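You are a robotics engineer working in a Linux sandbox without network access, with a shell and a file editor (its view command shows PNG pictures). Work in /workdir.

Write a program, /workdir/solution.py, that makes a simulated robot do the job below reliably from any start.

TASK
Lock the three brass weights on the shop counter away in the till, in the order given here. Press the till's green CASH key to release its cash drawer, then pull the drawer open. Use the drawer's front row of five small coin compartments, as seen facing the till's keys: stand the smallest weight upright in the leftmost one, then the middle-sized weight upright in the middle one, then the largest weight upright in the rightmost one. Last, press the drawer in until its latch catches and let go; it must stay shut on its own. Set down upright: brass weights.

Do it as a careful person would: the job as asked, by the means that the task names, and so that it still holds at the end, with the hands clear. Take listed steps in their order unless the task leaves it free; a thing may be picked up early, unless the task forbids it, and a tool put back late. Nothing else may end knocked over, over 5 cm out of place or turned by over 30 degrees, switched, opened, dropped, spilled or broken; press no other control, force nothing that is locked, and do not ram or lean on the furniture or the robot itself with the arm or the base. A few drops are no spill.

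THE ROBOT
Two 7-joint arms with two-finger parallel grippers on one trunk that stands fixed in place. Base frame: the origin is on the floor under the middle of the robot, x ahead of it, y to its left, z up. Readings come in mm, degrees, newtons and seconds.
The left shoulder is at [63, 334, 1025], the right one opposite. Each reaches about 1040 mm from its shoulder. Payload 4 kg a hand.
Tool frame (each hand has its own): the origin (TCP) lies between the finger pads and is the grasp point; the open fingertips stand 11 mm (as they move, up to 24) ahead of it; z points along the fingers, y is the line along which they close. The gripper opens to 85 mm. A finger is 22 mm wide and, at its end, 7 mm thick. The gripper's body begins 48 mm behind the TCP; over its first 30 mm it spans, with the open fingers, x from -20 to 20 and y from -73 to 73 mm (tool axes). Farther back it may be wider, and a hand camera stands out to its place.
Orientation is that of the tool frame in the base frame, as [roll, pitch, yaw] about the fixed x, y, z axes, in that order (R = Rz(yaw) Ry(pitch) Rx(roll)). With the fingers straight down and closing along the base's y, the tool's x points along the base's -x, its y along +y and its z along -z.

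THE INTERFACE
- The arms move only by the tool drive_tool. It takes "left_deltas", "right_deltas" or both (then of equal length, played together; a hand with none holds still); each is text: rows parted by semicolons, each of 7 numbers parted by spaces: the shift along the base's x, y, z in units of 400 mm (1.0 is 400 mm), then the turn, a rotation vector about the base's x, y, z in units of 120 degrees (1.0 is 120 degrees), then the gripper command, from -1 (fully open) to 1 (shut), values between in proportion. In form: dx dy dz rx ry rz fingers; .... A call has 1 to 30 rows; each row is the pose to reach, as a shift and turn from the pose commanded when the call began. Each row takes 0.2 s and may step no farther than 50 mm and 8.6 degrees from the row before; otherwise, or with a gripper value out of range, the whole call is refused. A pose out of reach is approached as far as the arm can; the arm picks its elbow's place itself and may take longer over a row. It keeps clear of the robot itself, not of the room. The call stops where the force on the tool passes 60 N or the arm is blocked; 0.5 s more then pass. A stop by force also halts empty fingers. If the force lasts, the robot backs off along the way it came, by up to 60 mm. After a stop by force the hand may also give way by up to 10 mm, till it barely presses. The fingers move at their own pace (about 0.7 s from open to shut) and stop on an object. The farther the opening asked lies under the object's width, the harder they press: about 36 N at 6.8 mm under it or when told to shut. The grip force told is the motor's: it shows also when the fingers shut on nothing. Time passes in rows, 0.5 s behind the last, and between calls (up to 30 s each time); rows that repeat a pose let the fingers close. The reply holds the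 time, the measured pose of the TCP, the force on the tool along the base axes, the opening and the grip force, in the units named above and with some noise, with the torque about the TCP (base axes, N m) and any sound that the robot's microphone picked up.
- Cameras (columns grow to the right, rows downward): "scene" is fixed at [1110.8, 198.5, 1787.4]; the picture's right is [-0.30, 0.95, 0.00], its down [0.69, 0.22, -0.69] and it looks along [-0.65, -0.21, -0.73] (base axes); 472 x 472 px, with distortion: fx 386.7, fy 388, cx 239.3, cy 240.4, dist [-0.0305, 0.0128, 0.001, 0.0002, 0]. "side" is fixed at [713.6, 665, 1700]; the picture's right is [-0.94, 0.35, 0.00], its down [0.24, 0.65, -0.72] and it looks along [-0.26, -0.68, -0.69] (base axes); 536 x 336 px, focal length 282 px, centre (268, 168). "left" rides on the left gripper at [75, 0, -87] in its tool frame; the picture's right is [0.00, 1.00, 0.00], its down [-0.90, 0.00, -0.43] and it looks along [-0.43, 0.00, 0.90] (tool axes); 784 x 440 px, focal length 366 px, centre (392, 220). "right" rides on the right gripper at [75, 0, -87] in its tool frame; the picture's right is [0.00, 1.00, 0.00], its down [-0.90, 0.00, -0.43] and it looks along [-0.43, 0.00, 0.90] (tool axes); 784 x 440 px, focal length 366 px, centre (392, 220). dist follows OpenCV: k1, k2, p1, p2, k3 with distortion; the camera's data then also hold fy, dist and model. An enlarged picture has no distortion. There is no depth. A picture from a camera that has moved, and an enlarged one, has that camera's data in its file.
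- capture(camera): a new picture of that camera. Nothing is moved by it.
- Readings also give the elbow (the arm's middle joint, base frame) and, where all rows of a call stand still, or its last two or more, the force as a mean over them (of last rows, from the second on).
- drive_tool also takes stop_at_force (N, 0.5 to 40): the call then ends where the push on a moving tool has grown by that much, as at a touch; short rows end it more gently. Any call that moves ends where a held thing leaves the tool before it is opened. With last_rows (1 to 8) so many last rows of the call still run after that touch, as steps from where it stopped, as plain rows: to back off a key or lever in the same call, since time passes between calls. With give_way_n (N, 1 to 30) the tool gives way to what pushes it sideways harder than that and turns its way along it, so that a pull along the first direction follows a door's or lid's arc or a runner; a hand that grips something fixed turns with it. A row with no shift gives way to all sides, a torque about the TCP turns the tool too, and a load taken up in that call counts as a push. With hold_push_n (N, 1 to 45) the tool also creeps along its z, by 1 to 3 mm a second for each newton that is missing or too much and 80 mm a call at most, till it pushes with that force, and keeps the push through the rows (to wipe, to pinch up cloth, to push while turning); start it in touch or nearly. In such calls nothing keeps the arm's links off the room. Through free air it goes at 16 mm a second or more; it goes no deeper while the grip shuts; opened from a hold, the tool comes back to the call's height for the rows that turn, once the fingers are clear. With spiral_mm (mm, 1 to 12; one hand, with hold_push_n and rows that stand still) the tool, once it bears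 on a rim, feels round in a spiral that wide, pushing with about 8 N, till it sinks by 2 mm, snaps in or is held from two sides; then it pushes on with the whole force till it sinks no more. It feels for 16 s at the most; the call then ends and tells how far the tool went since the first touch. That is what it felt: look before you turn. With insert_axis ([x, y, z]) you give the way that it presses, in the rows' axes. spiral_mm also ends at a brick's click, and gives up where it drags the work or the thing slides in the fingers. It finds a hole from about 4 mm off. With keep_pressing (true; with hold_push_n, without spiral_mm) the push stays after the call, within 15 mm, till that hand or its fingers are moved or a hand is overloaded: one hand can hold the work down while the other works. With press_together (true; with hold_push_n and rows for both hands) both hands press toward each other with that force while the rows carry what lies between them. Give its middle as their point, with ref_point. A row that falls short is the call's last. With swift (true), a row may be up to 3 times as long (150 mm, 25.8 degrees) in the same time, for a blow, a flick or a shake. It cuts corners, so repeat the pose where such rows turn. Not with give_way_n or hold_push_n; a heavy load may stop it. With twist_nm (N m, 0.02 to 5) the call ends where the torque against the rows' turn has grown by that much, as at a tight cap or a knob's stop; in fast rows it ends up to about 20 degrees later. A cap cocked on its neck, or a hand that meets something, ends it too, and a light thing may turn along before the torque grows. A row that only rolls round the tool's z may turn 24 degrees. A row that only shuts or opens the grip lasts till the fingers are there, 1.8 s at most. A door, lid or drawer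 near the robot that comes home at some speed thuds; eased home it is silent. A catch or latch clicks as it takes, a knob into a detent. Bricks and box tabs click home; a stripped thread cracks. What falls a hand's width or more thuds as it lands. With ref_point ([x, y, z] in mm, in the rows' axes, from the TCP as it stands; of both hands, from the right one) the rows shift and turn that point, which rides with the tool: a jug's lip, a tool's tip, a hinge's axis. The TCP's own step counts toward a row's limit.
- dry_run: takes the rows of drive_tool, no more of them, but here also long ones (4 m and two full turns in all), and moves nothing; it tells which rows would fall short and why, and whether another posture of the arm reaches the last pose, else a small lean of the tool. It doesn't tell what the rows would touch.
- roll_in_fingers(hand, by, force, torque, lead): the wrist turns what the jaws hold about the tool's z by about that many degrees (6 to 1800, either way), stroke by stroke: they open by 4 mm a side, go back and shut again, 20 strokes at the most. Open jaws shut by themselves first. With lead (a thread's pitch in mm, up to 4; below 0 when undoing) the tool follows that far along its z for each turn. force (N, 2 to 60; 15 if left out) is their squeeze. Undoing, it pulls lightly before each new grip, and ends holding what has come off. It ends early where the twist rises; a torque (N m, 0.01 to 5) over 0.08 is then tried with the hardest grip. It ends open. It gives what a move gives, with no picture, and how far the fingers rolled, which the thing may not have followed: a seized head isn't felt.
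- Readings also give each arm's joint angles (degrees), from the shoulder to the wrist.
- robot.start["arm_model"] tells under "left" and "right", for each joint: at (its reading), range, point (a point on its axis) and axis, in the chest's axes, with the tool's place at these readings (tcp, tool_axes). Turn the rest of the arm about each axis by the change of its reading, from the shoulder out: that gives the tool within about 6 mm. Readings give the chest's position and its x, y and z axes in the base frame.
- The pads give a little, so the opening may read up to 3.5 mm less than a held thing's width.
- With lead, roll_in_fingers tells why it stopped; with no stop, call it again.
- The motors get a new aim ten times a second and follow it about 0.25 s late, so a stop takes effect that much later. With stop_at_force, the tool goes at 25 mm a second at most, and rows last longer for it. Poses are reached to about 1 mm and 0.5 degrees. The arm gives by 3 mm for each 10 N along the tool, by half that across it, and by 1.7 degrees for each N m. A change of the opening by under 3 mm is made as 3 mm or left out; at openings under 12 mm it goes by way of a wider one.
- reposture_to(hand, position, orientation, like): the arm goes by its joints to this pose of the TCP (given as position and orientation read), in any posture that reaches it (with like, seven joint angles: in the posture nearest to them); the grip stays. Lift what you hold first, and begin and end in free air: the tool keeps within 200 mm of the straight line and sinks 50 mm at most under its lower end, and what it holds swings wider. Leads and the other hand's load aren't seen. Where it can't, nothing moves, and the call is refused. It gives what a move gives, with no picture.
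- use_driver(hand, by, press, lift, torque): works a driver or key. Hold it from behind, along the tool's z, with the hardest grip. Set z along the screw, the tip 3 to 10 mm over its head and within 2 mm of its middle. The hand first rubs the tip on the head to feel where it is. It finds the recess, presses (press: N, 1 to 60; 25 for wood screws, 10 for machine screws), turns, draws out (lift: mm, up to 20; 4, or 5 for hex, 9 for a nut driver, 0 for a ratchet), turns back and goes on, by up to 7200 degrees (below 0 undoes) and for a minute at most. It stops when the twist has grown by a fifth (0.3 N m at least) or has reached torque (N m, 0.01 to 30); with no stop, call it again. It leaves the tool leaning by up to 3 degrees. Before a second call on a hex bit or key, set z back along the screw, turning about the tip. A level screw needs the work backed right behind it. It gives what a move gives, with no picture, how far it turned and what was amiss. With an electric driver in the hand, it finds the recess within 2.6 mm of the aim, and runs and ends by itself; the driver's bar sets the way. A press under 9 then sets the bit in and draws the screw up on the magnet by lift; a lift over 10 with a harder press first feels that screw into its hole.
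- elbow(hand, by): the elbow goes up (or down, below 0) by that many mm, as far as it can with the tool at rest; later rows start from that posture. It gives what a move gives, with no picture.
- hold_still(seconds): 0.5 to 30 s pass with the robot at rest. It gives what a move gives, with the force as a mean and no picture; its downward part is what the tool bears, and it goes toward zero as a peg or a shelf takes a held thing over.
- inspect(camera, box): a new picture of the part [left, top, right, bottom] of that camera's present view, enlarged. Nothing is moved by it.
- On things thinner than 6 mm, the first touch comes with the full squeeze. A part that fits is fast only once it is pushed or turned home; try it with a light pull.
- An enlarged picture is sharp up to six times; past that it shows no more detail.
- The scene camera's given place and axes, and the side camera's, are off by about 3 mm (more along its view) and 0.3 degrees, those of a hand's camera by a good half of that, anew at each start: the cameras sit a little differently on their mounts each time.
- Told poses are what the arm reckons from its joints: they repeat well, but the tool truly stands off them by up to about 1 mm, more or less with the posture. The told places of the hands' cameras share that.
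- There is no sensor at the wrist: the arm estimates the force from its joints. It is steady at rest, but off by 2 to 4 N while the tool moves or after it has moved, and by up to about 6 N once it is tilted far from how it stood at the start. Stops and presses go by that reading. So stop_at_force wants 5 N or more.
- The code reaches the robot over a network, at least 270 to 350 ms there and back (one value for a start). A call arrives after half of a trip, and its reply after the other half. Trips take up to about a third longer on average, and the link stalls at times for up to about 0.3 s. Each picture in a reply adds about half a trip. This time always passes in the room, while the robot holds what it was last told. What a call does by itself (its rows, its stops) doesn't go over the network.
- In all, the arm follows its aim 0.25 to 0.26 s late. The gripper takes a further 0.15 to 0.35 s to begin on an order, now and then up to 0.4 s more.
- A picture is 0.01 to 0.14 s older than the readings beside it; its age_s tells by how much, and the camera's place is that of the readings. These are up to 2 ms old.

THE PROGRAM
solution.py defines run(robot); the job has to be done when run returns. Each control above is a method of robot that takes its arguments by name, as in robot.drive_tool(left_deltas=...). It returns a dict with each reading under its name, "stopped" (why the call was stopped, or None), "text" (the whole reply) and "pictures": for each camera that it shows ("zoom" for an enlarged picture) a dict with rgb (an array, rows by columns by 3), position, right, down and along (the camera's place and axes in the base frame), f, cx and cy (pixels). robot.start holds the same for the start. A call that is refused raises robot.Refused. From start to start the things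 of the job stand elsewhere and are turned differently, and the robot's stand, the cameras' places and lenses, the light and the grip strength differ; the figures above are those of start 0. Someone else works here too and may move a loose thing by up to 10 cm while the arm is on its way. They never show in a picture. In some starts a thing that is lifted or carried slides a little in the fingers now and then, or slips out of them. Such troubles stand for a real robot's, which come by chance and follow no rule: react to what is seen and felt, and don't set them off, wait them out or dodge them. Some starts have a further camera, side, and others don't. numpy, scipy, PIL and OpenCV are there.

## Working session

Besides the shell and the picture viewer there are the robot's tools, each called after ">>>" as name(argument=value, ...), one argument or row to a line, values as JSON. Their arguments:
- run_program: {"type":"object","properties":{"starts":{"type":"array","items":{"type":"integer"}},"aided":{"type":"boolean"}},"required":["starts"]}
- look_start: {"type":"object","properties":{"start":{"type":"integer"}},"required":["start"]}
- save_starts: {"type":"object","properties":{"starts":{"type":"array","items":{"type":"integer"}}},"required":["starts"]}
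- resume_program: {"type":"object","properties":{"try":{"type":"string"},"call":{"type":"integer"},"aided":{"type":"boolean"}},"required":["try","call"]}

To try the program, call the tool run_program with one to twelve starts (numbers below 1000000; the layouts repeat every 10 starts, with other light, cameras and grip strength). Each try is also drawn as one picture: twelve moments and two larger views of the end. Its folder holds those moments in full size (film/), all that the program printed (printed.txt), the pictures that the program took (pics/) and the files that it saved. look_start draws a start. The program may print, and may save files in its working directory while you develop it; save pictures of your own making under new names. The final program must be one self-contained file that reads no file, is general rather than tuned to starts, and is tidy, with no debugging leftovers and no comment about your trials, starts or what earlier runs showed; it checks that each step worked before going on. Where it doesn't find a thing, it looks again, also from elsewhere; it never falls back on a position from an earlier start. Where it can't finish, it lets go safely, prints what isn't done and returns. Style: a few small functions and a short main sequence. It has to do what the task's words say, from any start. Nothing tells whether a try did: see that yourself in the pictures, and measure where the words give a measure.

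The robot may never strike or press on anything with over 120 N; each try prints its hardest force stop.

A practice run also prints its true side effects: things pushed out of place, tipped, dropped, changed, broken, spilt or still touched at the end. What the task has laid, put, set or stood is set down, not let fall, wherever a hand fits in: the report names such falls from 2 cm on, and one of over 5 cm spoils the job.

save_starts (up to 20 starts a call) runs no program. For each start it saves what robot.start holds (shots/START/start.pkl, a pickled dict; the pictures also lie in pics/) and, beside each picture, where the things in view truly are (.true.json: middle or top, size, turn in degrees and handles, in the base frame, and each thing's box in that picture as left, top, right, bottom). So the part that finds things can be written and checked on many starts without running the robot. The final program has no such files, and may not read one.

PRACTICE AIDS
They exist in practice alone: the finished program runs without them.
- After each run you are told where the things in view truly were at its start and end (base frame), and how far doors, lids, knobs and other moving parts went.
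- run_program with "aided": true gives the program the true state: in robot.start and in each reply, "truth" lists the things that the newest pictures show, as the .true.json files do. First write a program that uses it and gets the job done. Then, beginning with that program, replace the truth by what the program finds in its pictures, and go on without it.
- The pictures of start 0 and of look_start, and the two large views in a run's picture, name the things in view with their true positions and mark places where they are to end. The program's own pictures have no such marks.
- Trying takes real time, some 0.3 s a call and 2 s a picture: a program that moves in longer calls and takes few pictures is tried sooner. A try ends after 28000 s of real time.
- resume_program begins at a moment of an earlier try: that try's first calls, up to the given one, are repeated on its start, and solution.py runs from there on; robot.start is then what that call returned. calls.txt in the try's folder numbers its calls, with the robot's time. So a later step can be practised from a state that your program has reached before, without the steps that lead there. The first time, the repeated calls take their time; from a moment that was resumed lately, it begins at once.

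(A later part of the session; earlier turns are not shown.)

```bash
cd /workdir && cat src/carry.py
```

```text
# ---------------------------------------------------------------- moving a weight

@dataclass
class Grasp:
    """A way to hold a weight: the tool's pose in the weight's own axes, from its middle."""
    cost: float
    width: float
    squeeze: float  # the opening to ask for
    sag: float  # how far the weight may swing down in the fingers
    position: np.ndarray
    rotation: np.ndarray


def grasps(weight):
    """Across the body or the knob from ever lower down, askew, and from end to end. Deep grasps are the cheap ones."""
    size, surface = weight.size, weight.surface()

    def grasp(cost, narrowest, rotation, height, beyond, sag=0.0):
        centre = (height - WEIGHT_MIDDLE) * size * UP
        x, y, z = ((surface - centre) @ rotation).T
        between = y[(np.abs(x) < 11.5) & (z < beyond)]
        position = centre + rotation @ [0, (between.min() + between.max()) / 2, beyond - tip_length(np.ptp(between))]
        return Grasp(cost, np.ptp(between), 0.95 * narrowest * size - 7.5, sag, position, rotation)

    for roll in (0, 180):
        for lean, height in itertools.product((0, 12, 22, 32, 135, 160, 180), (0.5, 0.68, 0.85)):
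            yield grasp(15 * (height - 0.5), 1, aim(0, lean, roll), height if lean < 120 else 1 - height, 8)
        for lean, height, beyond in itertools.product((40, 48, 60, 75, 90, 110),
                                                      (0.2, 0.35, 0.5, 0.68, 0.85), (4, 8, 12, 17)):
            past_axis = np.abs(directions(0, lean)) @ [beyond, 0, 11]
            if beyond < 0.45 * size:
                yield grasp(1.5 * max(0, 16 - past_axis) + 15 * abs(height - 0.5), 1, aim(0, lean, roll), height, beyond)
        for lean in (0, 12, 22, 45, 68, 90):
            sine, cosine = directions(0, lean)[::2]
            height = max(1.3, 0.955 + (11.5 * sine + 0.2 * size * cosine + 1) / size)
            yield grasp(25 + 15 * sine, 0.55, aim(0, lean, roll), height, 0.2 * size, 0.8 * size * sine)
        for askew in (-75, -60, -45, -30, -15, 15, 30, 45, 60, 75):
            yield grasp(30, 0.95, aim(0, 90, roll + askew), 0.5, 5, 0.3 * size)
        for beyond in (4, 7):
            yield grasp(22 - beyond, WEIGHT_LENGTH, aim(0, 90, roll + 90), WEIGHT_LENGTH / 2, beyond, 0.2 * size)


def snag_costs(snags, positions, rotations, length):
    """What it costs to bring the fingertips, or the whole hand, to where they did not get on before."""
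    same_tips = same_pose = np.zeros(len(positions))
    for position, rotation in snags:
        apart = (positions - position + length * (rotations[..., 2] - rotation[:, 2]))[:, :2]
        same_tips = same_tips + (np.linalg.norm(apart, axis=1) < 8) * (np.abs(rotations[..., 1] @ rotation[:, 1]) > 0.98)
        same_pose = same_pose + (np.linalg.norm(positions - position, axis=1) < 10) * (angle_between(rotations, rotation) < 10)
    return 15 * same_tips + np.interp(same_pose, [0, 1, 2], [0, 15, 1000])


def hand_poses(rig, grasp, middles, axes, clearances):
    """The ways to have the hand at a weight so placed, the fingers open by one of the clearances, that touch nothing.

    Gives their costs, positions, rotations, openings and which of the places each belongs to."""
    spins = Rotation.from_euler("z", np.arange(0, 360, 15)[:, None], degrees=True).as_matrix()
    frames = np.array([frame_along(axis) if axis[2] < 0.9999 else turn("z", rig.till.heading) for axis in axes])
    frames, places = (frames[:, None] @ spins).reshape(-1, 3, 3), np.repeat(np.arange(len(axes)), len(spins))
    positions, rotations = np.array(middles)[places] + frames @ grasp.position, frames @ grasp.rotation
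    tilts = np.degrees(np.arccos(np.clip(-rotations[:, 2, 2], -1, 1)))
    in_reach = np.any([arm.reaches(positions, rotations) for arm in rig.arms], axis=0)
    keep = in_reach & (tilts < 56) & (np.abs(rotations[:, 2, 1]) < 0.14)
    positions, rotations, tilts, places = positions[keep], rotations[keep], tilts[keep], places[keep]
    gaps = np.minimum(grasp.width + np.array(clearances), 85)
    rooms = np.minimum.accumulate([rig.ground.room(positions, rotations, gap, tip_length(grasp.width)) for gap in gaps])
    costs = np.interp(rooms, [0, 1, 3, 6, 10], [1000, 20, 9, 3, 0]) + 4 * np.arange(len(gaps))[::-1, None] + tilts / 5
    costs += snag_costs(rig.ground.snags, positions, rotations, tip_length(grasp.width))
    keep = costs.min(0) < 1000
    return costs.min(0)[keep], positions[keep], rotations[keep], gaps[costs.argmin(0)][keep], places[keep]


def grip_costs(rig, middles, axes, allowed, clearances):
    """For some poses of a weight: the least cost of an allowed grasp that has room there and that an arm reaches."""
    found = [[] for _ in middles]
    for grasp in allowed:
        for cost, position, rotation, _, place in zip(*hand_poses(rig, grasp, middles, axes, clearances)):
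            found[place].append((grasp.cost + cost, place, position, rotation))
    best = np.full(len(middles), NO_GRIP)
    chosen = [entry for entries in found for entry in distinct(entries, lambda entry: 8 * entry[3])[:8]]
    if chosen:
        costs, places, positions, rotations = map(np.array, zip(*chosen))
        paths = np.array([[rig.free_air(position), position] for position in positions]), np.stack([rotations] * 2, 1)
        for arm in rig.arms:
            np.minimum.at(best, places, costs + (25 - arm.rate(*paths, rig.till)[0]) / 2)
    return best


def distinct(options, key):
    """The options by their cost, without those whose key rounds to that of a cheaper one."""
    kept = {}
    for option in sorted(options, key=lambda option: option[0]):
        kept.setdefault(np.round(key(option)).astype(int).tobytes(), option)
    return list(kept.values())


def plan_transfer(rig, weight, goals):
    """Choose a grasp and one of the goals (cost, middle, axis), and bring an arm over the weight.

    Gives the arm, the grasp, the opening to come down with, and the poses to pick and to put at."""
    options, (goal_costs, middles, axes) = [], zip(*goals)
    for grasp in grasps(weight):
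        picks = list(zip(*hand_poses(rig, grasp, [weight.middle], [weight.axis], (4, 8, 14, 24))))
        if not picks:
            continue
        put_costs, positions, rotations, _, places = hand_poses(rig, grasp, middles, axes, (RELEASE,))
        put_costs += np.array(goal_costs)[places] + weight.tries * np.random.random(len(places))
        for arm, (pick_cost, position, rotation, gap, _) in itertools.product(rig.arms, picks):
            angles = angle_between(rotations, rotation)
            costs = grasp.cost + pick_cost + put_costs + angles / 25
            fit = np.flatnonzero((angles < 170) & arm.reaches(position, rotation)
                                 & arm.reaches(positions + 90 * UP, rotations))
            options += [(costs[k], grasp, gap, (position, rotation), (positions[k], rotations[k]))
                        for k in fit[np.argsort(costs[fit])[:16]]]
    options = distinct(options, lambda option: np.c_[8 * option[3][1], 8 * option[4][1], (option[4][0] - middles[0]) / 50])
    if not options:
        raise OutOfReach("there is no room for the fingers")
    arm, k = rig.begin([option[0] for option in options], *zip(*(key_poses(rig, *option[3:]) for option in options)))
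    return arm, *options[k][1:]


def key_poses(rig, pick, put):
    """The positions and rotations that an arm has to reach for a transfer."""
    halfway = Rotation.from_matrix([pick[1], put[1]]).mean().as_matrix()
    middle = np.r_[(pick[0] + put[0])[:2] / 2, rig.till.origin[2] + 120]
    return ([rig.free_air(pick[0]), pick[0], pick[0] + 90 * UP, middle, put[0] + 90 * UP, put[0]],
            [pick[1]] * 3 + [halfway] + [put[1]] * 2)


def slot_goals(rig, weight):
    middle = rig.till.slot(weight.slot) + WEIGHT_MIDDLE * weight.size * UP
    aside = (0,) if weight.size > 40 else (0, -5, 5)
    return [(abs(x) / 3 + abs(y) / 2, middle + turn("z", rig.till.heading) @ [x, y, 0], UP)
            for x in (0, 4, 8) for y in aside]


def free_places(rig, weight):
    """Places to put a weight down and grip it anew: near where the weights stood, and in the drawer's note bays."""
    till, ground, step = rig.till, rig.ground, 10
    free = ndimage.distance_transform_edt((ground.feared == 0)[::step, ::step]) * step
    places, in_drawer = ground.places(step), till.in_drawer(weight.middle)
    from_home = np.min([np.linalg.norm(places - other.home, axis=-1) for other in rig.weights], axis=0)
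    costs = np.maximum(0, 80 - free) / 3 + np.linalg.norm(places - weight.middle, axis=-1) / 40 + from_home / 15
    costs[(free < 0.7 * weight.size + 12) | (from_home > 150)] = np.inf
    for _ in range(8):
        if np.isfinite(costs.min()):
            place = places.reshape(-1, 3)[costs.argmin()]
            yield costs.min() + 35 * in_drawer, place
            costs[np.linalg.norm(places - place, axis=-1) < 45] = np.inf
    for x, bay in itertools.product(np.arange(BAY_X - till.out, -20, 35), (-1.5, -0.5, 0.5, 1.5)):
        yield 4 * abs(bay) + 25 * (not in_drawer), till.world([x, bay * BAY_PITCH, SLOT_FLOOR])


def standing_goals(rig, weight):
    goals = [(cost, place + WEIGHT_MIDDLE * weight.size * UP, UP) for cost, place in free_places(rig, weight)]
    return [goal for goal in goals if is_a_change(weight, *goal[1:])]


def lying_goals(rig, weight):
    """Ways to lay a weight down. The cheap ones let it be stood up next, and are not where it was laid in vain before."""
    along_bay, all_round = (directions(rig.till.heading + np.array(headings), 90)
                            for headings in ((170, 180, 190), range(0, 360, 30)))
    goals = [(cost + 50 * sum(np.linalg.norm(place - other) < 130 for other in weight.laid_at),
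              place + resting_height(axis, weight.size) * UP, axis)
             for cost, place in free_places(rig, weight)
             for axis in (along_bay if rig.till.in_drawer(place) else all_round)]
    costs, middles, axes = zip(*(goal for goal in goals if is_a_change(weight, *goal[1:])))
    raising = [grasp for grasp in grasps(weight) if 0.6 < -grasp.rotation[2, 2] < 0.8 and grasp.cost < 13]
    return list(zip(costs + grip_costs(rig, middles, axes, raising, (8, 14)), middles, axes))


def is_a_change(weight, middle, axis):
    return np.linalg.norm(middle - weight.middle) > 40 or axis @ weight.axis < 0.93


def safest_way(ground, start, end, size):
    """Points 5 mm apart from start to end, round tall things and well away from the floor below."""
    step = 10
    places, loose = ground.places(step), ground.feared * (ground.feared > ground.fixed)
    things, till = (widen(layer, int(size / 2) + 12)[::step, ::step]
                    for layer in (loose - ground.fixed.clip(min=0), ground.fixed))
    from_edge = ndimage.distance_transform_edt(ground.fixed >= 0)[::step, ::step]
    risk = (things.clip(0, 100) / 28) ** 2 + np.interp(till, [70, 105, 140, 190], [0, 2, 3, 14])
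    risk += widen(ground.things, int(size / 2) + 35)[::step, ::step] > 55
    risk += np.interp(from_edge, [0, 28, 70, 105], [40, 1.8, 0.8, 0])
    risk += np.maximum(0, ground.till.local(places)[..., 0] - 150) / 40
    risk = 1 + ndimage.gaussian_filter(risk, 0.7)
    nodes = np.arange(risk.size).reshape(risk.shape)
    inner, links = nodes[2:-2, 2:-2].ravel(), [(0, 1), (1, 0), (1, 1), (1, -1), (1, 2), (2, 1), (1, -2), (2, -1)]
    ends = [inner + x * risk.shape[1] + y for x, y in links]
    costs = [np.hypot(*link) * (risk.flat[inner] + risk.flat[end]) for link, end in zip(links, ends)]
    graph = sparse.csr_array((np.concatenate(costs), (np.tile(inner, len(links)), np.concatenate(ends))), (risk.size,) * 2)
    first, node = (nodes[tuple((np.array(ground.cells(point)) + step // 2) // step)] for point in (start, end))
    before, way = sparse.csgraph.dijkstra(graph, False, first, True)[1], [end]
    while (node := before[node]) not in (first, -9999):
        way.append(places.reshape(-1, 3)[node])
    way = resample(np.array([start] + way[::-1]) * [1, 1, 0], np.linspace(0, 1, 400))
    way[1:-1] = ndimage.gaussian_filter1d(way, 400 * 8 / (lengths(way)[-1] + 8), axis=0, mode="nearest")[1:-1]
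    return resample(way, np.linspace(0, 1, int(lengths(way)[-1] / 5) + 30))


def lengths(way):
    return np.r_[0, np.cumsum(np.linalg.norm(np.diff(way, axis=0), axis=1) + 1e-6)]


def resample(way, shares):
    return np.stack([np.interp(shares * lengths(way)[-1], lengths(way), column) for column in way.T], 1)


def ramped(values, way, slope):
    """Values along a way, raised so that each is kept for a stretch and then falls no faster than the slope."""
    along = lengths(way)
    return (values - slope * np.maximum(0, np.abs(along - along[:, None]) - 12)).max(1)


def low_poses(ground, weight, grasp, way, rotations):
    """The positions of the tool that keep the held weight on the way, just clear of all that is below."""
    held = (weight.surface() - grasp.position) @ grasp.rotation
    positions = way + rotations @ (grasp.position @ grasp.rotation)
    load, hand = (positions[:, None] + points @ rotations.mT
                  for points in (held, hand_points(grasp.width, tip_length(grasp.width))))
    lifts = [14 + grasp.sag - ground.height(load, np.maximum(widen(ground.feared, 9), 22)).min(1),
             14 - ground.height(hand, ground.widened[10]).min(1)]
    return positions + np.outer(ramped(np.max(lifts, axis=0), way, 2.0), UP)


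def carry(rig, arm, weight, grasp, put):
    """Lift the held weight and bring it to just above its goal. Tells whether the hand got there."""
    start, middle = arm.position, -grasp.position @ grasp.rotation
    way = safest_way(rig.ground, start + arm.rotation @ middle, put[0] + put[1] @ middle, weight.size)
    spin = Rotation.from_matrix(put[1] @ arm.rotation.T).as_rotvec()
    rotations = Rotation.from_rotvec(np.outer(np.linspace(0, 1, len(way)), spin)).as_matrix() @ arm.rotation
    # Where the arm would be stretched out, the hand leans back toward the shoulder.
    lacking = 30 - arm.spare_reach(low_poses(rig.ground, weight, grasp, way, rotations), rotations)
    leans = np.clip(ramped(lacking / 4.7, way, 0.3), 0, 0.7 * np.minimum(lengths(way), lengths(way[::-1])[::-1]))
    hinges = np.cross(way - arm.points[1], UP)
    hinges /= np.linalg.norm(hinges, axis=1, keepdims=True)
    rotations = Rotation.from_rotvec(hinges * leans[:, None], degrees=True).as_matrix() @ rotations
    positions = np.r_[[start], low_poses(rig.ground, weight, grasp, way, rotations)]
    path = np.c_[positions - start, 200 * (np.r_[rotations[:1], rotations] @ arm.rotation.T).reshape(-1, 9)]
    count = int(lengths(path)[-1] / 28) + 4
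    speeds = np.minimum(np.arange(1, count + 1), np.arange(count, 0, -1)).clip(max=3)
    rows = resample(path, np.r_[0, np.cumsum(speeds)] / speeds.sum())
    log('carry', np.round(rig.till.local(start + rows[::2, :3])).astype(int).tolist(), 'lean', round(leans.max()))
    return not arm.follow(rows[:, :3], Rotation.from_matrix(rows[:, 3:].reshape(-1, 3, 3) / 200))


def holds(arm, grasp):
    return grasp.squeeze + 3 < arm.gap < grasp.width + 4


def lower(rig, arm, grasp, put):
    """Lower the held weight till it bears on something. Tells whether that is the floor it was meant for."""
    if holds(arm, grasp):
        arm.approach(put[0] - 10 * UP, put[1], step=5, stop_at_force=7)
    if holds(arm, grasp) and arm.position[2] > put[0][2] + 5:
        arm.shift(10 * UP)
        arm.approach(put[0] - 10 * UP, put[1], step=5, stop_at_force=11)
    log('landed', arm.position - put[0], holds(arm, grasp))
    return holds(arm, grasp) and arm.position[2] < put[0][2] + 20 + (0 if rig.till.in_drawer(put[0]) else grasp.sag)


def deliver(rig, arm, weight, grasp, pick, put):
    """Set the held weight down at its goal or else where it came from. Tells whether it met something on the way."""
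    if carry(rig, arm, weight, grasp, put) and lower(rig, arm, grasp, put) or not holds(arm, grasp):
        return False
    if np.linalg.norm((arm.position - pick[0])[:2]) > 10:
        arm.shift(25 * UP)
        if holds(arm, grasp) and not carry(rig, arm, weight, grasp, pick) and holds(arm, grasp):
            arm.approach(np.r_[pick[0][:2], max(arm.position[2], pick[0][2] + 110)], pick[1], stop_at_force=12)
    lower(rig, arm, grasp, pick)
    return True


def still_there(rig, arm, weight):
    """Whether the weight is between the open fingers, as expected."""
    patch = Patch([hand_view(arm)], weight.middle, 1.1 * weight.size, rig.ground)
    axes = np.tile(weight.axis, (9, 1))
    _, shift = climb(lambda shifts: patch.score(weight.middle + np.c_[shifts, np.zeros(9)], axes, weight.size),
                     [0, 0], [2, 2], 3)
    quality = patch.quality(weight.middle + np.r_[shift, 0], weight.axis, weight.size)
    log('there', shift, quality)
    return np.linalg.norm(shift) < 6 and quality > 0.5


def pick_up(rig, arm, weight, grasp, pick):
    """Come down round the weight and grip it. Tells whether it is held."""
    arm.move(pick[0] + 95 * UP, pick[1])
    arm.approach(*pick, step=8, stop_at_force=8)
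    arrived = abs(arm.position[2] - pick[0][2]) < 4
    if not still_there(rig, arm, weight):
        return False
    if arrived:
        arm.set_gap(grasp.squeeze)
    if not (arrived and holds(arm, grasp)):
        rig.ground.snags.append(pick)
        return False
    return True


def transfer(rig, weight, goals):
    """Take a weight to one of the goals. Whatever comes of it, weight.middle tells where to look next."""
    arm, grasp, gap, pick, put = plan_transfer(rig, weight, goals)
    log_plan(rig, weight, grasp, gap, pick, put)
    drawer_touched = rig.till.in_drawer(weight.middle)
    arm.set_gap(gap)
    if pick_up(rig, arm, weight, grasp, pick):
        if deliver(rig, arm, weight, grasp, pick, put):
            rig.ground.snags.append(put)
            drawer_touched = True
        place = arm.position - arm.rotation @ (grasp.position @ grasp.rotation)
        weight.middle, weight.axis = np.r_[place[:2], rig.till.origin[2] + 30], arm.rotation @ grasp.rotation[2]
        weight.set_down = holds(arm, grasp)
        if weight.set_down:
            weight.laid_at = weight.laid_at + (place,) if weight.axis[2] < 0.9 else ()
        gap = grasp.width + RELEASE
    arm.set_gap(gap)
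    arm.shift(np.clip(150 - rig.till.local(arm.position)[2], 20, 75) * UP, step=15)
    if drawer_touched:
        slide_drawer(rig)


def way_out(rig, weight):
    """A short shift of a weight toward the nearest place where it can be gripped well."""
    till, ground, points = rig.till, rig.ground, weight.points()
    free = (ground.top >= 0) & (ground.top < till.local(points)[:, 2].min() + 8)
    free = ndimage.distance_transform_edt(free) - ndimage.distance_transform_edt(~free)
    shifts = np.multiply.outer([4, 8, 14, 22, 32, 45, 60, 80, 105], directions(till.heading + np.arange(0, 360, 30), 90))
    rooms = free[ground.cells(points + shifts[:, :, None])].min(2)
    passable = np.minimum.accumulate(rooms) >= min(0, free[ground.cells(points)].min())
    shifts, rooms = shifts[passable], rooms[passable]
    axes = [weight.axis] * len(shifts)
    grips = grip_costs(rig, weight.middle + shifts, axes, grasps(weight), (4, 14)) if passable.any() else [NO_GRIP]
    if min(grips) == NO_GRIP and till.in_drawer(weight.middle):
        # Rolled against a wall, it comes to lie straight.
        return 15 * directions(np.degrees(np.arctan2(weight.axis[1], weight.axis[0])) + np.random.choice([-90, 90]), 90)
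    if not passable.any():
        raise OutOfReach("it is wedged in")
    far = np.linalg.norm(shifts, axis=1)
    k = np.argmin(grips + far / 4 - rooms.clip(max=25) + weight.tries * np.random.random(len(shifts)))
    return shifts[k] * min(1, 22 / far[k])


def drag(rig, weight):
    """Draw a weight that is hemmed in toward free room, with shut fingertips pressing on its top."""
    till, ground, points, shift, options = rig.till, rig.ground, weight.points(), way_out(rig, weight), []
    top = points[points[:, 2] > points[:, 2].max() - 2].mean(0)
    leans = [(0, 0)] + list(itertools.product(range(0, 360, 45), (12, 25)))
    for (heading, tilt), roll, aside in itertools.product(leans, range(0, 360, 45), (0, 3, 6)):
        tool = till.aim(heading, tilt, roll - heading)
        touch = top + aside * shift / np.linalg.norm(shift) - tip_length(0) * tool[:, 2]
        if ground.room(np.array([touch, touch + 1.3 * shift]) - 2 * UP, np.array([tool] * 2), 0, tip_length(0)).all():
            options.append((tilt / 5 + aside, tool, [touch + 70 * UP, touch - 6 * UP]))
    arm, (above, below) = rig.begin_path(options)
    log('DRAG', weight.name, till.local(top), till.local(top + shift) - till.local(top))
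    arm.set_gap(0)
    arm.move(*above)
    if arm.approach(*below, step=5, stop_at_force=7) or arm.position[2] > below[0][2] + 2:
        arm.shift(1.3 * shift, step=3, hold_push_n=7)
    arm.shift(75 * UP, step=15)
    if till.in_drawer(top):
        slide_drawer(rig)


def advance(rig, weight):
    """Bring a weight to its compartment or, if no grasp allows that, to a better place for the next one."""
    till = rig.till
    rig.ground.update([other for other in rig.weights if other is not weight])
    with contextlib.suppress(OutOfReach):
        return transfer(rig, weight, slot_goals(rig, weight))
    if in_its_slot(rig, weight):
        weight.set_down = True
    elif till.in_drawer(weight.middle) and till.local(weight.middle)[0] > -85 and till.stop < DRAWER_FAR_OUT:
        slide_drawer(rig, DRAWER_FAR_OUT)
    else:
        for goals in (standing_goals, lying_goals):
            with contextlib.suppress(OutOfReach):
                return transfer(rig, weight, goals(rig, weight))
        drag(rig, weight)


def in_its_slot(rig, weight):
    if not weight.seen:
        return False
    offset = np.abs(rig.till.local(weight.middle) - rig.till.local(rig.till.slot(weight.slot)))
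    return weight.axis[2] > 0.97 and (offset < [44, 30, WEIGHT_MIDDLE * weight.size + 8]).all()


def next_weight(rig, count):
    """Of the first so many weights, the first that is not known to stand as it was set down in its compartment."""
    return next((weight for weight in rig.weights[:count] if not (weight.set_down and in_its_slot(rig, weight))), None)


def stow_weights(rig, count):
    """Stand the first so many weights in their compartments, going back to an earlier one that has been upset."""
    for _ in range(5 * MOST_TRIES):
        weight = next_weight(rig, count)
        if weight is None:
            return
        expected_axis = weight.axis
        find_weight(rig, weight)
        if weight.set_down and weight.axis @ expected_axis < 0.97:
            find_weight(rig, weight, variety=25)
        if weight is not next_weight(rig, count):
            continue
        if weight.tries >= MOST_TRIES:
            break
        try:
            advance(rig, weight)
        except Unfinished as trouble:
            print(f"Another try at the {weight.name} weight, since {trouble}.")
        weight.seen, weight.tries = False, weight.tries + 1
        if weight.tries % 8 == 0:
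            rig.ground.forget(weight.points(), 50)
        for later in rig.weights[rig.weights.index(weight) + 1:]:
            later.set_down = False
    raise Unfinished(f"the {weight.name} weight could not be made to stand in its compartment")
```

```bash
cd /workdir && cat src/main.py src/drawer.py src/looking.py src/ground.py; cat t_sweep.py
```

```text
# ---------------------------------------------------------------- the job

def survey(rig):
    """Find the weights, and see the counter behind them, over which they will be carried."""
    for weight in rig.weights:
        if not weight.seen:
            find_weight(rig, weight)
    for y in np.arange(300, max(rig.till.local(weight.middle)[1] for weight in rig.weights), 60):
        spot = rig.till.world([215, y, 15])
        if not rig.ground.known[rig.ground.cells(spot)]:
            with contextlib.suppress(OutOfReach):
                look(rig, spot)


def withdraw(rig):
    """Put down what is still held, and take the hands away from the counter."""
    for arm in rig.arms:
        with contextlib.suppress(rig.robot.Refused):
            if arm.is_gripping() and arm.shift(-250 * UP, step=5, stop_at_force=8):
                arm.set_gap(arm.gap + RELEASE)
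            rig.rise(arm)


def run(robot):
    rig = Rig(robot)
    steps = [("find the till", find_till),
             ("open the drawer", open_drawer),
             ("find the weights", survey),
             ("stand the smallest weight in the leftmost compartment", lambda rig: stow_weights(rig, 1)),
             ("stand the middle-sized weight in the middle compartment", lambda rig: stow_weights(rig, 2)),
             ("stand the largest weight in the rightmost compartment", lambda rig: stow_weights(rig, 3)),
             ("press the drawer shut", shut_drawer)]
    try:
        while steps:
            steps[0][1](rig)
            del steps[0]
    except (Unfinished, robot.Refused) as trouble:
        print(f"Stopped, since {trouble}. Not done: {'; '.join(name for name, _ in steps)}.")
    withdraw(rig)


# ---------------------------------------------------------------- the key and the drawer

def press_key(rig, force):
    """Press the CASH key with shut fingers. Tells whether the latch clicked."""
    till, options = rig.till, []
    stroke = till.aim(0, KEY_SLOPE, 0)[:, 2]
    for roll, ahead, aside in itertools.product((0, 90, 180, 270), (0, 10, 20), (-20, -10, 0, 10, 20)):
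        tool = till.aim(0, KEY_SLOPE + ahead, 0) @ turn("x", aside) @ turn("z", roll)
        touch = till.world(on_keypad(-3.0, -3.0)) - tip_length(0) * tool[:, 2]
        options.append((np.hypot(ahead, aside) / 2, tool,
                        [touch - 90 * tool[:, 2], touch - 16 * stroke, touch + 10 * stroke]))
    arm, (above, near, deep) = rig.begin_path(options)
    arm.set_gap(0)
    arm.move(*near)
    arm.approach(*deep, step=3, stop_at_force=force)
    clicked = arm.heard_click()
    arm.move(*above)
    return clicked


def pull_lip(rig):
    """Pinch the pull from the side and draw the drawer out a little. Tells whether it came."""
    till, options = rig.till, []
    pull = till.world([-70, 0, 0]) - till.origin
    for heading, pitch, along in itertools.product((-55, -45, -30, -15, 0, 15, 30, 45, 55), (8, 15), (-45, 0, 45)):
        tool = till.aim(heading, 90 - pitch, 90 if heading < 0 else -90)
        reach = tip_length(30) * np.cos(np.radians(heading)) + 11 * abs(np.sin(np.radians(heading)))
        grip = till.world([20 - reach - till.out, along, PULL_GRIP_Z + (pitch - 10) * 0.3])
        back = -45 * np.r_[tool[:2, 2], 0]
        path = [grip + 1.5 * back + (FREE_AIR - 60) * UP, grip + back, grip,
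                grip + pull + back, grip + pull + back + 170 * UP]
        options.append((abs(heading) / 15 + pitch / 4, tool, path))
    arm, (_, near, grip, _, _) = rig.begin_path(options)
    arm.set_gap(55)
    arm.move(*near)
    arm.approach(*grip, step=6, stop_at_force=8)
    arm.set_gap(0)
    start = arm.position
    if 20 < arm.gap < 36:
        arm.shift(pull, step=6, stop_at_force=16)
    travel = till.local(start)[0] - till.local(arm.position)[0]
    till.out += travel if travel > 10 else 0
    arm.set_gap(55)
    arm.shift(near[0] - grip[0])
    arm.shift(170 * UP)
    return till.out > 50


def slide_drawer(rig, stop=None):
    """Pinch the drawer's front panel from above and draw it to its stop, or to a new one. Tells whether it is there."""
    till, options, before = rig.till, [], rig.till.out
    till.stop = stop or till.stop
    inside = [weight for weight in rig.weights if weight.middle is not None and till.in_drawer(weight.middle)]
    for roll, tilt, along in itertools.product((0, 180), (-15, 0, 15), (-125, -62, 0, 62, 125)):
        tool = till.aim(-90, tilt, roll)
        here, there = (till.world([PANEL_X - out, along, PANEL_TOP - 11]) - tip_length(10) * tool[:, 2]
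                       for out in (till.out, till.stop))
        in_the_way = sum(np.linalg.norm((weight.middle - here)[:2]) < 75 for weight in inside)
        options.append((abs(tilt) / 3 + abs(along) / 50 + 20 * in_the_way, tool,
                        [here + 30 * UP, here, there, there + 130 * UP]))
    arm, (near, here, there, _) = rig.begin_path(options)
    opening = 60 if till.out > 120 else 32
    arm.set_gap(opening)
    arm.move(*near)
    if not arm.approach(*here, step=5, stop_at_force=8):
        arm.set_gap(0)
    pinched = 7 < arm.gap < 20
    if pinched:
        arm.shift(there[0] - here[0], step=5 if inside else 14)
        till.out = PANEL_X - till.local(arm.position)[0]
    log('out', till.out, pinched)
    arm.set_gap(32)
    arm.shift(60 * UP)
    for weight in inside:
        weight.middle, weight.seen = weight.middle + (before - till.out) * directions(till.heading, 90), False
    return pinched and abs(till.out - till.stop) < 15


def open_drawer(rig):
    for force in (9, 13, 17):
        clicked = press_key(rig, force)
        log('click', clicked)
        if (clicked or force > 10) and pull_lip(rig):
            break
    else:
        raise Unfinished("the drawer did not come free")
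    if not any(slide_drawer(rig) for _ in range(3)):
        raise Unfinished("the drawer did not come out")


def shut_drawer(rig):
    """Ease the drawer in with shut fingers till its latch catches."""
    till, options = rig.till, []
    if till.stop > DRAWER_OUT:
        slide_drawer(rig, DRAWER_OUT)
    for tilt, roll, along in itertools.product((0, 10, 20, 30), (0, 180), (-40, 0, 40)):
        tool = till.aim(0, tilt, roll)
        reach = tip_length(0) * tool[:, 2] + 11 * till.aim(0, tilt, 0)[:, 0]
        places = [till.world([-out, along, 54]) - reach for out in (till.out + 25, 30, -12, 50)]
        options.append((abs(tilt - 20) / 5 + abs(along) / 40, tool, places + [places[-1] + 170 * UP]))
    arm, (near, nearly, beyond, back, _) = rig.begin_path(options)
    arm.set_gap(0)
    arm.move(near[0] + 100 * UP, near[1])
    arm.move(*near)
    arm.approach(*nearly, step=12)
    clicked = arm.heard_click()
    for force in (20, 30, 40):
        arm.approach(*beyond, step=4, stop_at_force=force)
        clicked |= arm.heard_click()
        till.out = till.local(beyond[0])[0] - till.local(arm.position)[0] - 12
        log('home', till.out, clicked)
        if clicked and till.out < 9:
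            break
        arm.move(*nearly)
    arm.move(*back)
    if not (clicked and till.out < 9):
        raise Unfinished("the drawer's latch was not heard to catch")


# ---------------------------------------------------------------- looking about

def search_pictures(rig):
    """Pictures that may show the till: first those at hand, then from other places."""
    yield rig.robot.start["pictures"].values()
    for arm in rig.arms:
        rig.park(arm)
    fixed = [name for name in rig.robot.start["pictures"] if name not in ("left", "right")]
    yield [rig.robot.capture(camera=name)["pictures"][name] for name in fixed]
    for bearing in (-20, 20, -50, 50):
        poses = [rig.arms[0].viewpoint(turn("z", bearing) @ [720, 0, 1050], aim(bearing, tilt, 0), 480)
                 for tilt in (25, 35, 45)]
        try:
            arm, _ = rig.begin([0, 1, 2], [[pose[0]] for pose in poses], [[pose[1]] for pose in poses])
        except OutOfReach:
            continue
        yield [arm.picture()]


def view_keypad(rig, arm, earlier):
    """Look at the keypad from a pose unlike the earlier ones: (camera axes, the till's pose as it seems)."""
    till, options = rig.till, []
    for heading, tilt, roll, distance in itertools.product((-60, -30, 0, 30, 60), (0, 17, 32, 45),
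                                                           range(0, 360, 45), (240, 330)):
        axes = till.aim(heading, tilt, roll)
        position, tool = arm.viewpoint(till.world(KEYPAD_MIDDLE), axes, distance)
        if (tilt or not heading) and till.local(position)[2] > FREE_AIR + 30:
            alike = sum(np.trace(axes.T @ other) + 1 for other, _ in earlier)
            options.append((8 * alike + abs(tilt - 17) / 5 + abs(heading) / 30 + distance / 20, tool, [position]))
    rig.begin_path(options, [arm])
    view = View(arm.picture())
    match, pose = spot_till(view)
    if match < KEYPAD_MATCH:
        raise Unfinished("the keypad is not to be seen")
    return view.axes, fit_keypad(view, pose, keypad_pattern(1.3))[1]


def measure_till(rig):
    """Find the till's place, and how the hand cameras sit on their mounts, from close views of the keypad."""
    rows, values, headings = [], [], []
    for number, arm in enumerate(rig.arms):
        sights = []
        try:
            for _ in range(3):
                sights.append(view_keypad(rig, arm, sights))
        except Unfinished:
            pass
        for axes, pose in sights:
            rows.append(np.c_[np.eye(3), -axes * (number == 0), -axes * (number == 1)])
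            values.append(pose[:3] + turn("z", pose[3]) @ KEYPAD_MIDDLE)
            headings.append(pose[3])
            log('keypad', arm.hand, values[-1], pose)
    if not rows:
        return False
    mounts_are_small = 0.3 * np.eye(9)[3:]
    solution = np.linalg.lstsq(np.concatenate(rows + [mounts_are_small]), np.concatenate(values + [np.zeros(6)]))[0]
    middle, rig.arms[0].mount, rig.arms[1].mount = solution.reshape(3, 3)
    rig.till = Till(middle - turn("z", np.median(headings)) @ KEYPAD_MIDDLE, np.median(headings))
    log('till', rig.till.origin, rig.till.heading, solution[3:], np.concatenate(rows) @ solution - np.concatenate(values))
    return True


def find_till(rig):
    for pictures in search_pictures(rig):
        match, pose = max((spot_till(View(picture)) for picture in pictures), key=lambda found: found[0])
        if match > KEYPAD_MATCH:
            rig.till = Till(pose[:3], pose[3])
            if measure_till(rig):
                rig.ground = Ground(rig.till)
                return
    raise Unfinished("the till was not found")


def look(rig, spot, variety=0.0):
    """Take two pictures of a spot and renew what is known of the things about it. Gives where else brass shows."""
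    till, ground, options = rig.till, rig.ground, []
    ground.update(rig.weights)
    leans = [(0, 0)] + list(itertools.product(range(-180, 180, 45), (12, 25, 38)))
    for (heading, tilt), roll, distance, side in itertools.product(leans, range(-180, 180, 45), (270, 330), (-1, 1)):
        position, tool = rig.arms[0].viewpoint(spot, till.aim(heading, tilt, roll - heading), distance, above=13)
        half = till.world([24, 38 * side, 0]) - till.origin
        cost = tilt / 2.5 + distance / 30 + 6 * abs(np.sin(np.radians(roll))) + variety * np.random.random()
        options.append((cost, tool, [position - half, position + half]))
    tools, places = (np.array(part) for part in list(zip(*options))[1:])
    free = np.all([ground.room(places[:, k] - 25 * UP, tools, 85, 24) >= 10 for k in (0, 1)], axis=0)
    arm, poses = rig.begin_path(list(itertools.compress(options, free)))
    arm.set_gap(85)
    views = []
    for pose in poses:
        arm.approach(*pose)
        views.append(hand_view(arm))
    map_things(views, rig.weights, ground)
    log_look(rig, spot)
    return glimpses(views, ground)


def search_spots(rig, weight):
    """Where a weight should be, then places farther and farther from there."""
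    till, ground = rig.till, rig.ground
    spots = [till.world([x, y, 15]) for x in (135, 240) for y in (320, 540, 760)]
    if weight.middle is None:
        spots.sort(key=lambda spot: ground.known[ground.cells(spot)])
        return spots + [till.world([135, y, 15]) for y in (-320, -540)]
    spots += [till.world([x, y, 40]) for x in (SLOT_X - till.out, -30) for y in (90, -90)]
    spots += [till.world(spot) for spot in ([120, 60, 130], [350, 320, 15], [350, 540, 15])]
    return [weight.middle] + sorted(spots, key=lambda spot: np.linalg.norm(spot - weight.middle))


def search(rig, weight, variety):
    """Look till the weight is seen, following up each glimpse of brass. Tells whether it was found."""
    spots, glimpsed, visited = search_spots(rig, weight), [], []

    def visits(spot):
        return sum(np.linalg.norm(spot - other) < 30 for other in visited)

    def unexplained(spot):
        return not any(other.seen and np.linalg.norm(spot - other.middle) < other.size + 15 for other in rig.weights)

    weight.seen = False
    while spots and not weight.seen:
        leads = [spot for spot in glimpsed if visits(spot) < 3 and unexplained(spot) and len(visited) < 25]
        leads.sort(key=lambda spot: np.linalg.norm(spot - visited[0]) + 100 * visits(spot))
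        spot = (leads or spots).pop(0)
        with contextlib.suppress(OutOfReach):
            glimpsed += look(rig, spot, variety + weight.tries + 25 * (visits(spot) > 0))
        visited.append(spot)
    return weight.seen


def find_weight(rig, weight, variety=0.0):
    """Search for a weight; failing that, again from other sides and with the back of the drawer drawn out into view."""
    if not search(rig, weight, variety):
        slide_drawer(rig, DRAWER_FAR_OUT)
        if not search(rig, weight, 25):
            raise Unfinished(f"the {weight.name} weight was not found")

# ---------------------------------------------------------------- what stands around

def frame_along(axis):
    """Axes whose z is the given direction and whose y is level."""
    return turn("z", np.degrees(np.arctan2(axis[1], axis[0]))) @ turn("y", np.degrees(np.arccos(np.clip(axis[2], -1, 1))))


@dataclass(eq=False)
class Weight:
    name: str
    size: float
    slot: int
    middle: np.ndarray = None
    axis: np.ndarray = None
    home: np.ndarray = None
    seen: bool = False
    set_down: bool = False
    tries: int = 0
    laid_at: tuple = ()  # where it has been laid down since it last stood

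    def surface(self):
        """Points on it, from its middle, in its own axes."""
        around = np.exp(2j * np.pi * np.arange(20) / 20)
        rings = [np.c_[share * radius * around.real, share * radius * around.imag, np.full(20, height - WEIGHT_MIDDLE)]
                 for low, high, radius in WEIGHT_SHAPE for height in np.linspace(low, high, int(8 * (high - low)) + 2)
                 for share in ((0.3, 0.65, 1) if height in (low, high) else (1,))]
        return self.size * np.concatenate(rings)

    def points(self):
        return self.middle + self.surface() @ frame_along(self.axis).T


def hand_points(gap, length):
    """Points on the fingers (open to gap, length ahead of the TCP), body, wrist and fittings, in tool axes."""
    points = []
    for back in [0, 6, 15, 25] + list(range(35, 72, 3)):
        thick = np.interp(back, [0, 35, 39, 44, 49, 56, 64, 72], [7.5, 8, 10, 19, 26, 28.5, 31, 34])
        wide = np.interp(back, [35, 44, 70], [11, 14, 20])
        for across, side, share in itertools.product(np.linspace(-1, 1, 5), (-1, 1), (1,) if back else (0, 0.5, 1)):
            points.append([across * wide, side * (gap / 2 + share * thick), length - back])
    for back, half in ((48, gap / 2 + 34), (66, 57 + 0.19 * gap), (78, 57 + 0.19 * gap)):
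        points += [[x, y, -back] for x in (-20, 20) for y in np.linspace(-half, half, 9)]
    for angle, (back, radius) in itertools.product(np.radians(range(0, 360, 20)),
                                                   ((96, 40), (150, 41), (200, 46), (260, 48))):
        points.append([radius * np.cos(angle), radius * np.sin(angle), -back])
    for box in HAND_FITTINGS:
        points += itertools.product(*(np.linspace(*span, count) for span, count in zip(box, (3, 3, 2))))
    return np.array(points)


class Ground:
    """Heights of the counter, the till and the things about, on a millimetre grid in the till's frame."""

    CORNER, SHAPE, VOID = np.array([-330, -1000]), (900, 2000), -300.0
    MARGINS = (1, 3, 6, 10)

    def __init__(self, till):
        self.till, self.things = till, np.full(self.SHAPE, self.VOID, np.float32)
        self.known = np.zeros(self.SHAPE, bool)
        self.snags = []  # poses at which a hand did not get on, though there seemed to be room
        self.update([])

    def cells(self, points):
        index = np.round(self.till.local(points)[..., :2]).astype(int) - self.CORNER
        return tuple(np.moveaxis(np.clip(index, 0, np.array(self.SHAPE) - 1), -1, 0))

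    def places(self, step):
        """Every so manyth place of the grid, at the counter's height."""
        x, y = np.mgrid[0:self.SHAPE[0]:step, 0:self.SHAPE[1]:step] + self.CORNER[:, None, None]
        return self.till.world(np.stack([x, y, 0 * x], -1))

    def stamp(self, points, spread):
        """A layer that holds the highest of the points at each place."""
        layer = np.full(self.SHAPE, self.VOID, np.float32)
        np.maximum.at(layer, self.cells(points), points[:, 2] - self.till.origin[2])
        return widen(layer, spread)

    def update(self, weights):
        """Build the layers anew, for the drawer's place and with these weights standing about."""
        self.fixed = np.full(self.SHAPE, self.VOID, np.float32)
        for box in [COUNTER, *TILL_BODY, *(np.array(DRAWER) - [[self.till.out], [0], [0]])]:
            low, high = np.maximum(np.round(np.array(box)[:2].T - self.CORNER).astype(int), 0)
            part = self.fixed[low[0]:high[0] + 1, low[1]:high[1] + 1]
            np.maximum(part, box[2][1], out=part)
        self.widened_till = widen(self.fixed, 4)
        self.top = np.max([self.fixed, self.things] + [self.stamp(w.points(), 3) for w in weights if w.seen], axis=0)
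        self.widened = {margin: widen(self.top, margin) for margin in self.MARGINS}
        self.feared = np.where((self.fixed == 0) & ~self.known, np.maximum(self.top, UNSEEN_HEIGHT), self.top)

    def forget(self, points, spread):
        self.things[self.stamp(points, spread) > self.VOID] = self.VOID

    def height(self, points, layer):
        """How far the points are above a layer."""
        return points[..., 2] - self.till.origin[2] - layer[self.cells(points)]

    def room(self, positions, rotations, gap, length):
        """The widest of the margins that the hand keeps at each of these poses; 0 where it collides."""
        tool = hand_points(gap, length)
        points = positions[:, None] + tool @ rotations.mT
        cells, heights = self.cells(points), points[..., 2] - self.till.origin[2]
        room = np.zeros(len(positions))
        for margin, layer in self.widened.items():
            room[(heights - layer[cells] > np.minimum(margin + 0.5, 1.5 + (length - tool[:, 2]) / 5)).all(1)] = margin
        return room


def widen(layer, margin):
    return cv2.dilate(layer, np.ones((2 * margin + 1, 2 * margin + 1), np.uint8))
from fake import *
import re,collections
H=S.hand_points(85,11)[::2];C=collections.Counter();rigs={};MOVES=[]
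for d in sorted(sum((glob.glob(f'runs/{p}*') for p in sys.argv[1:]),[])):
    n=int(d.split('start')[1])%10
    if n not in rigs: rigs[n]=setup(n)[1]
    rig=rigs[n];A={a.hand:a for a in rig.arms};T=rig.till;q={h:a.joints for h,a in A.items()};pos={};t_prev=0
    for l in open(d+'/log.txt'):
        m=re.match(r'  drive (\w+) \d+ \[(.*?)\]',l)
        if m: pos[m[1]]=np.array(m[2].split(),float)
        if l.startswith('refused'): C['refused']+=1
        if l.startswith('PLAN'): dirty=True
        m=re.match(r'  repose (\w+) \[(.*?)\] \[(.*?)\] \[(.*?)\] (.*) (\S+)$',l)
        if m:
            h=m[1];a=A[h];q1=np.array(m[3].split(),float);q0=q[h]
            if h in pos: q0=a.inverse(q0[None],pos[h][None],a.forward(q0[None])[1],30)[0][0]
            J=q0+np.linspace(0,1,41)[:,None]*(q1-q0);t,R,P,_=a.forward(J);pts=t[:,None]+H@R.mT
            e=t[-1]-t[0];s=np.clip((t-t[0])@e/(e@e+1e-9),0,1);dev=np.linalg.norm(t-t[0]-s[:,None]*e,axis=1).max();sink=min(t[0,2],t[-1,2])-t[:,2].min()
            dd=T.distance(pts).min();line=T.distance(t[0]+np.linspace(0,1,20)[:,None]*e).min();own=a.clearance(J,None).min()
            C['all']+=1;MOVES.append((n,h,q0,q1))
            if dev>180 or sink>40 or dd<35 or own<0:
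                C['wild']+=1;print(d[5:],m[6],h,T.local(t[0]).round(),T.local(t[-1]).round(),'j6',round(q0[5]),round(q1[5]),'dev',round(dev),'sink',round(sink),'till',round(dd),'line',round(line),'own',round(own))
            q[h]=q1;pos.pop(h,None)
print(C);pickle.dump(MOVES,open('my/moves.pkl','wb'))
```

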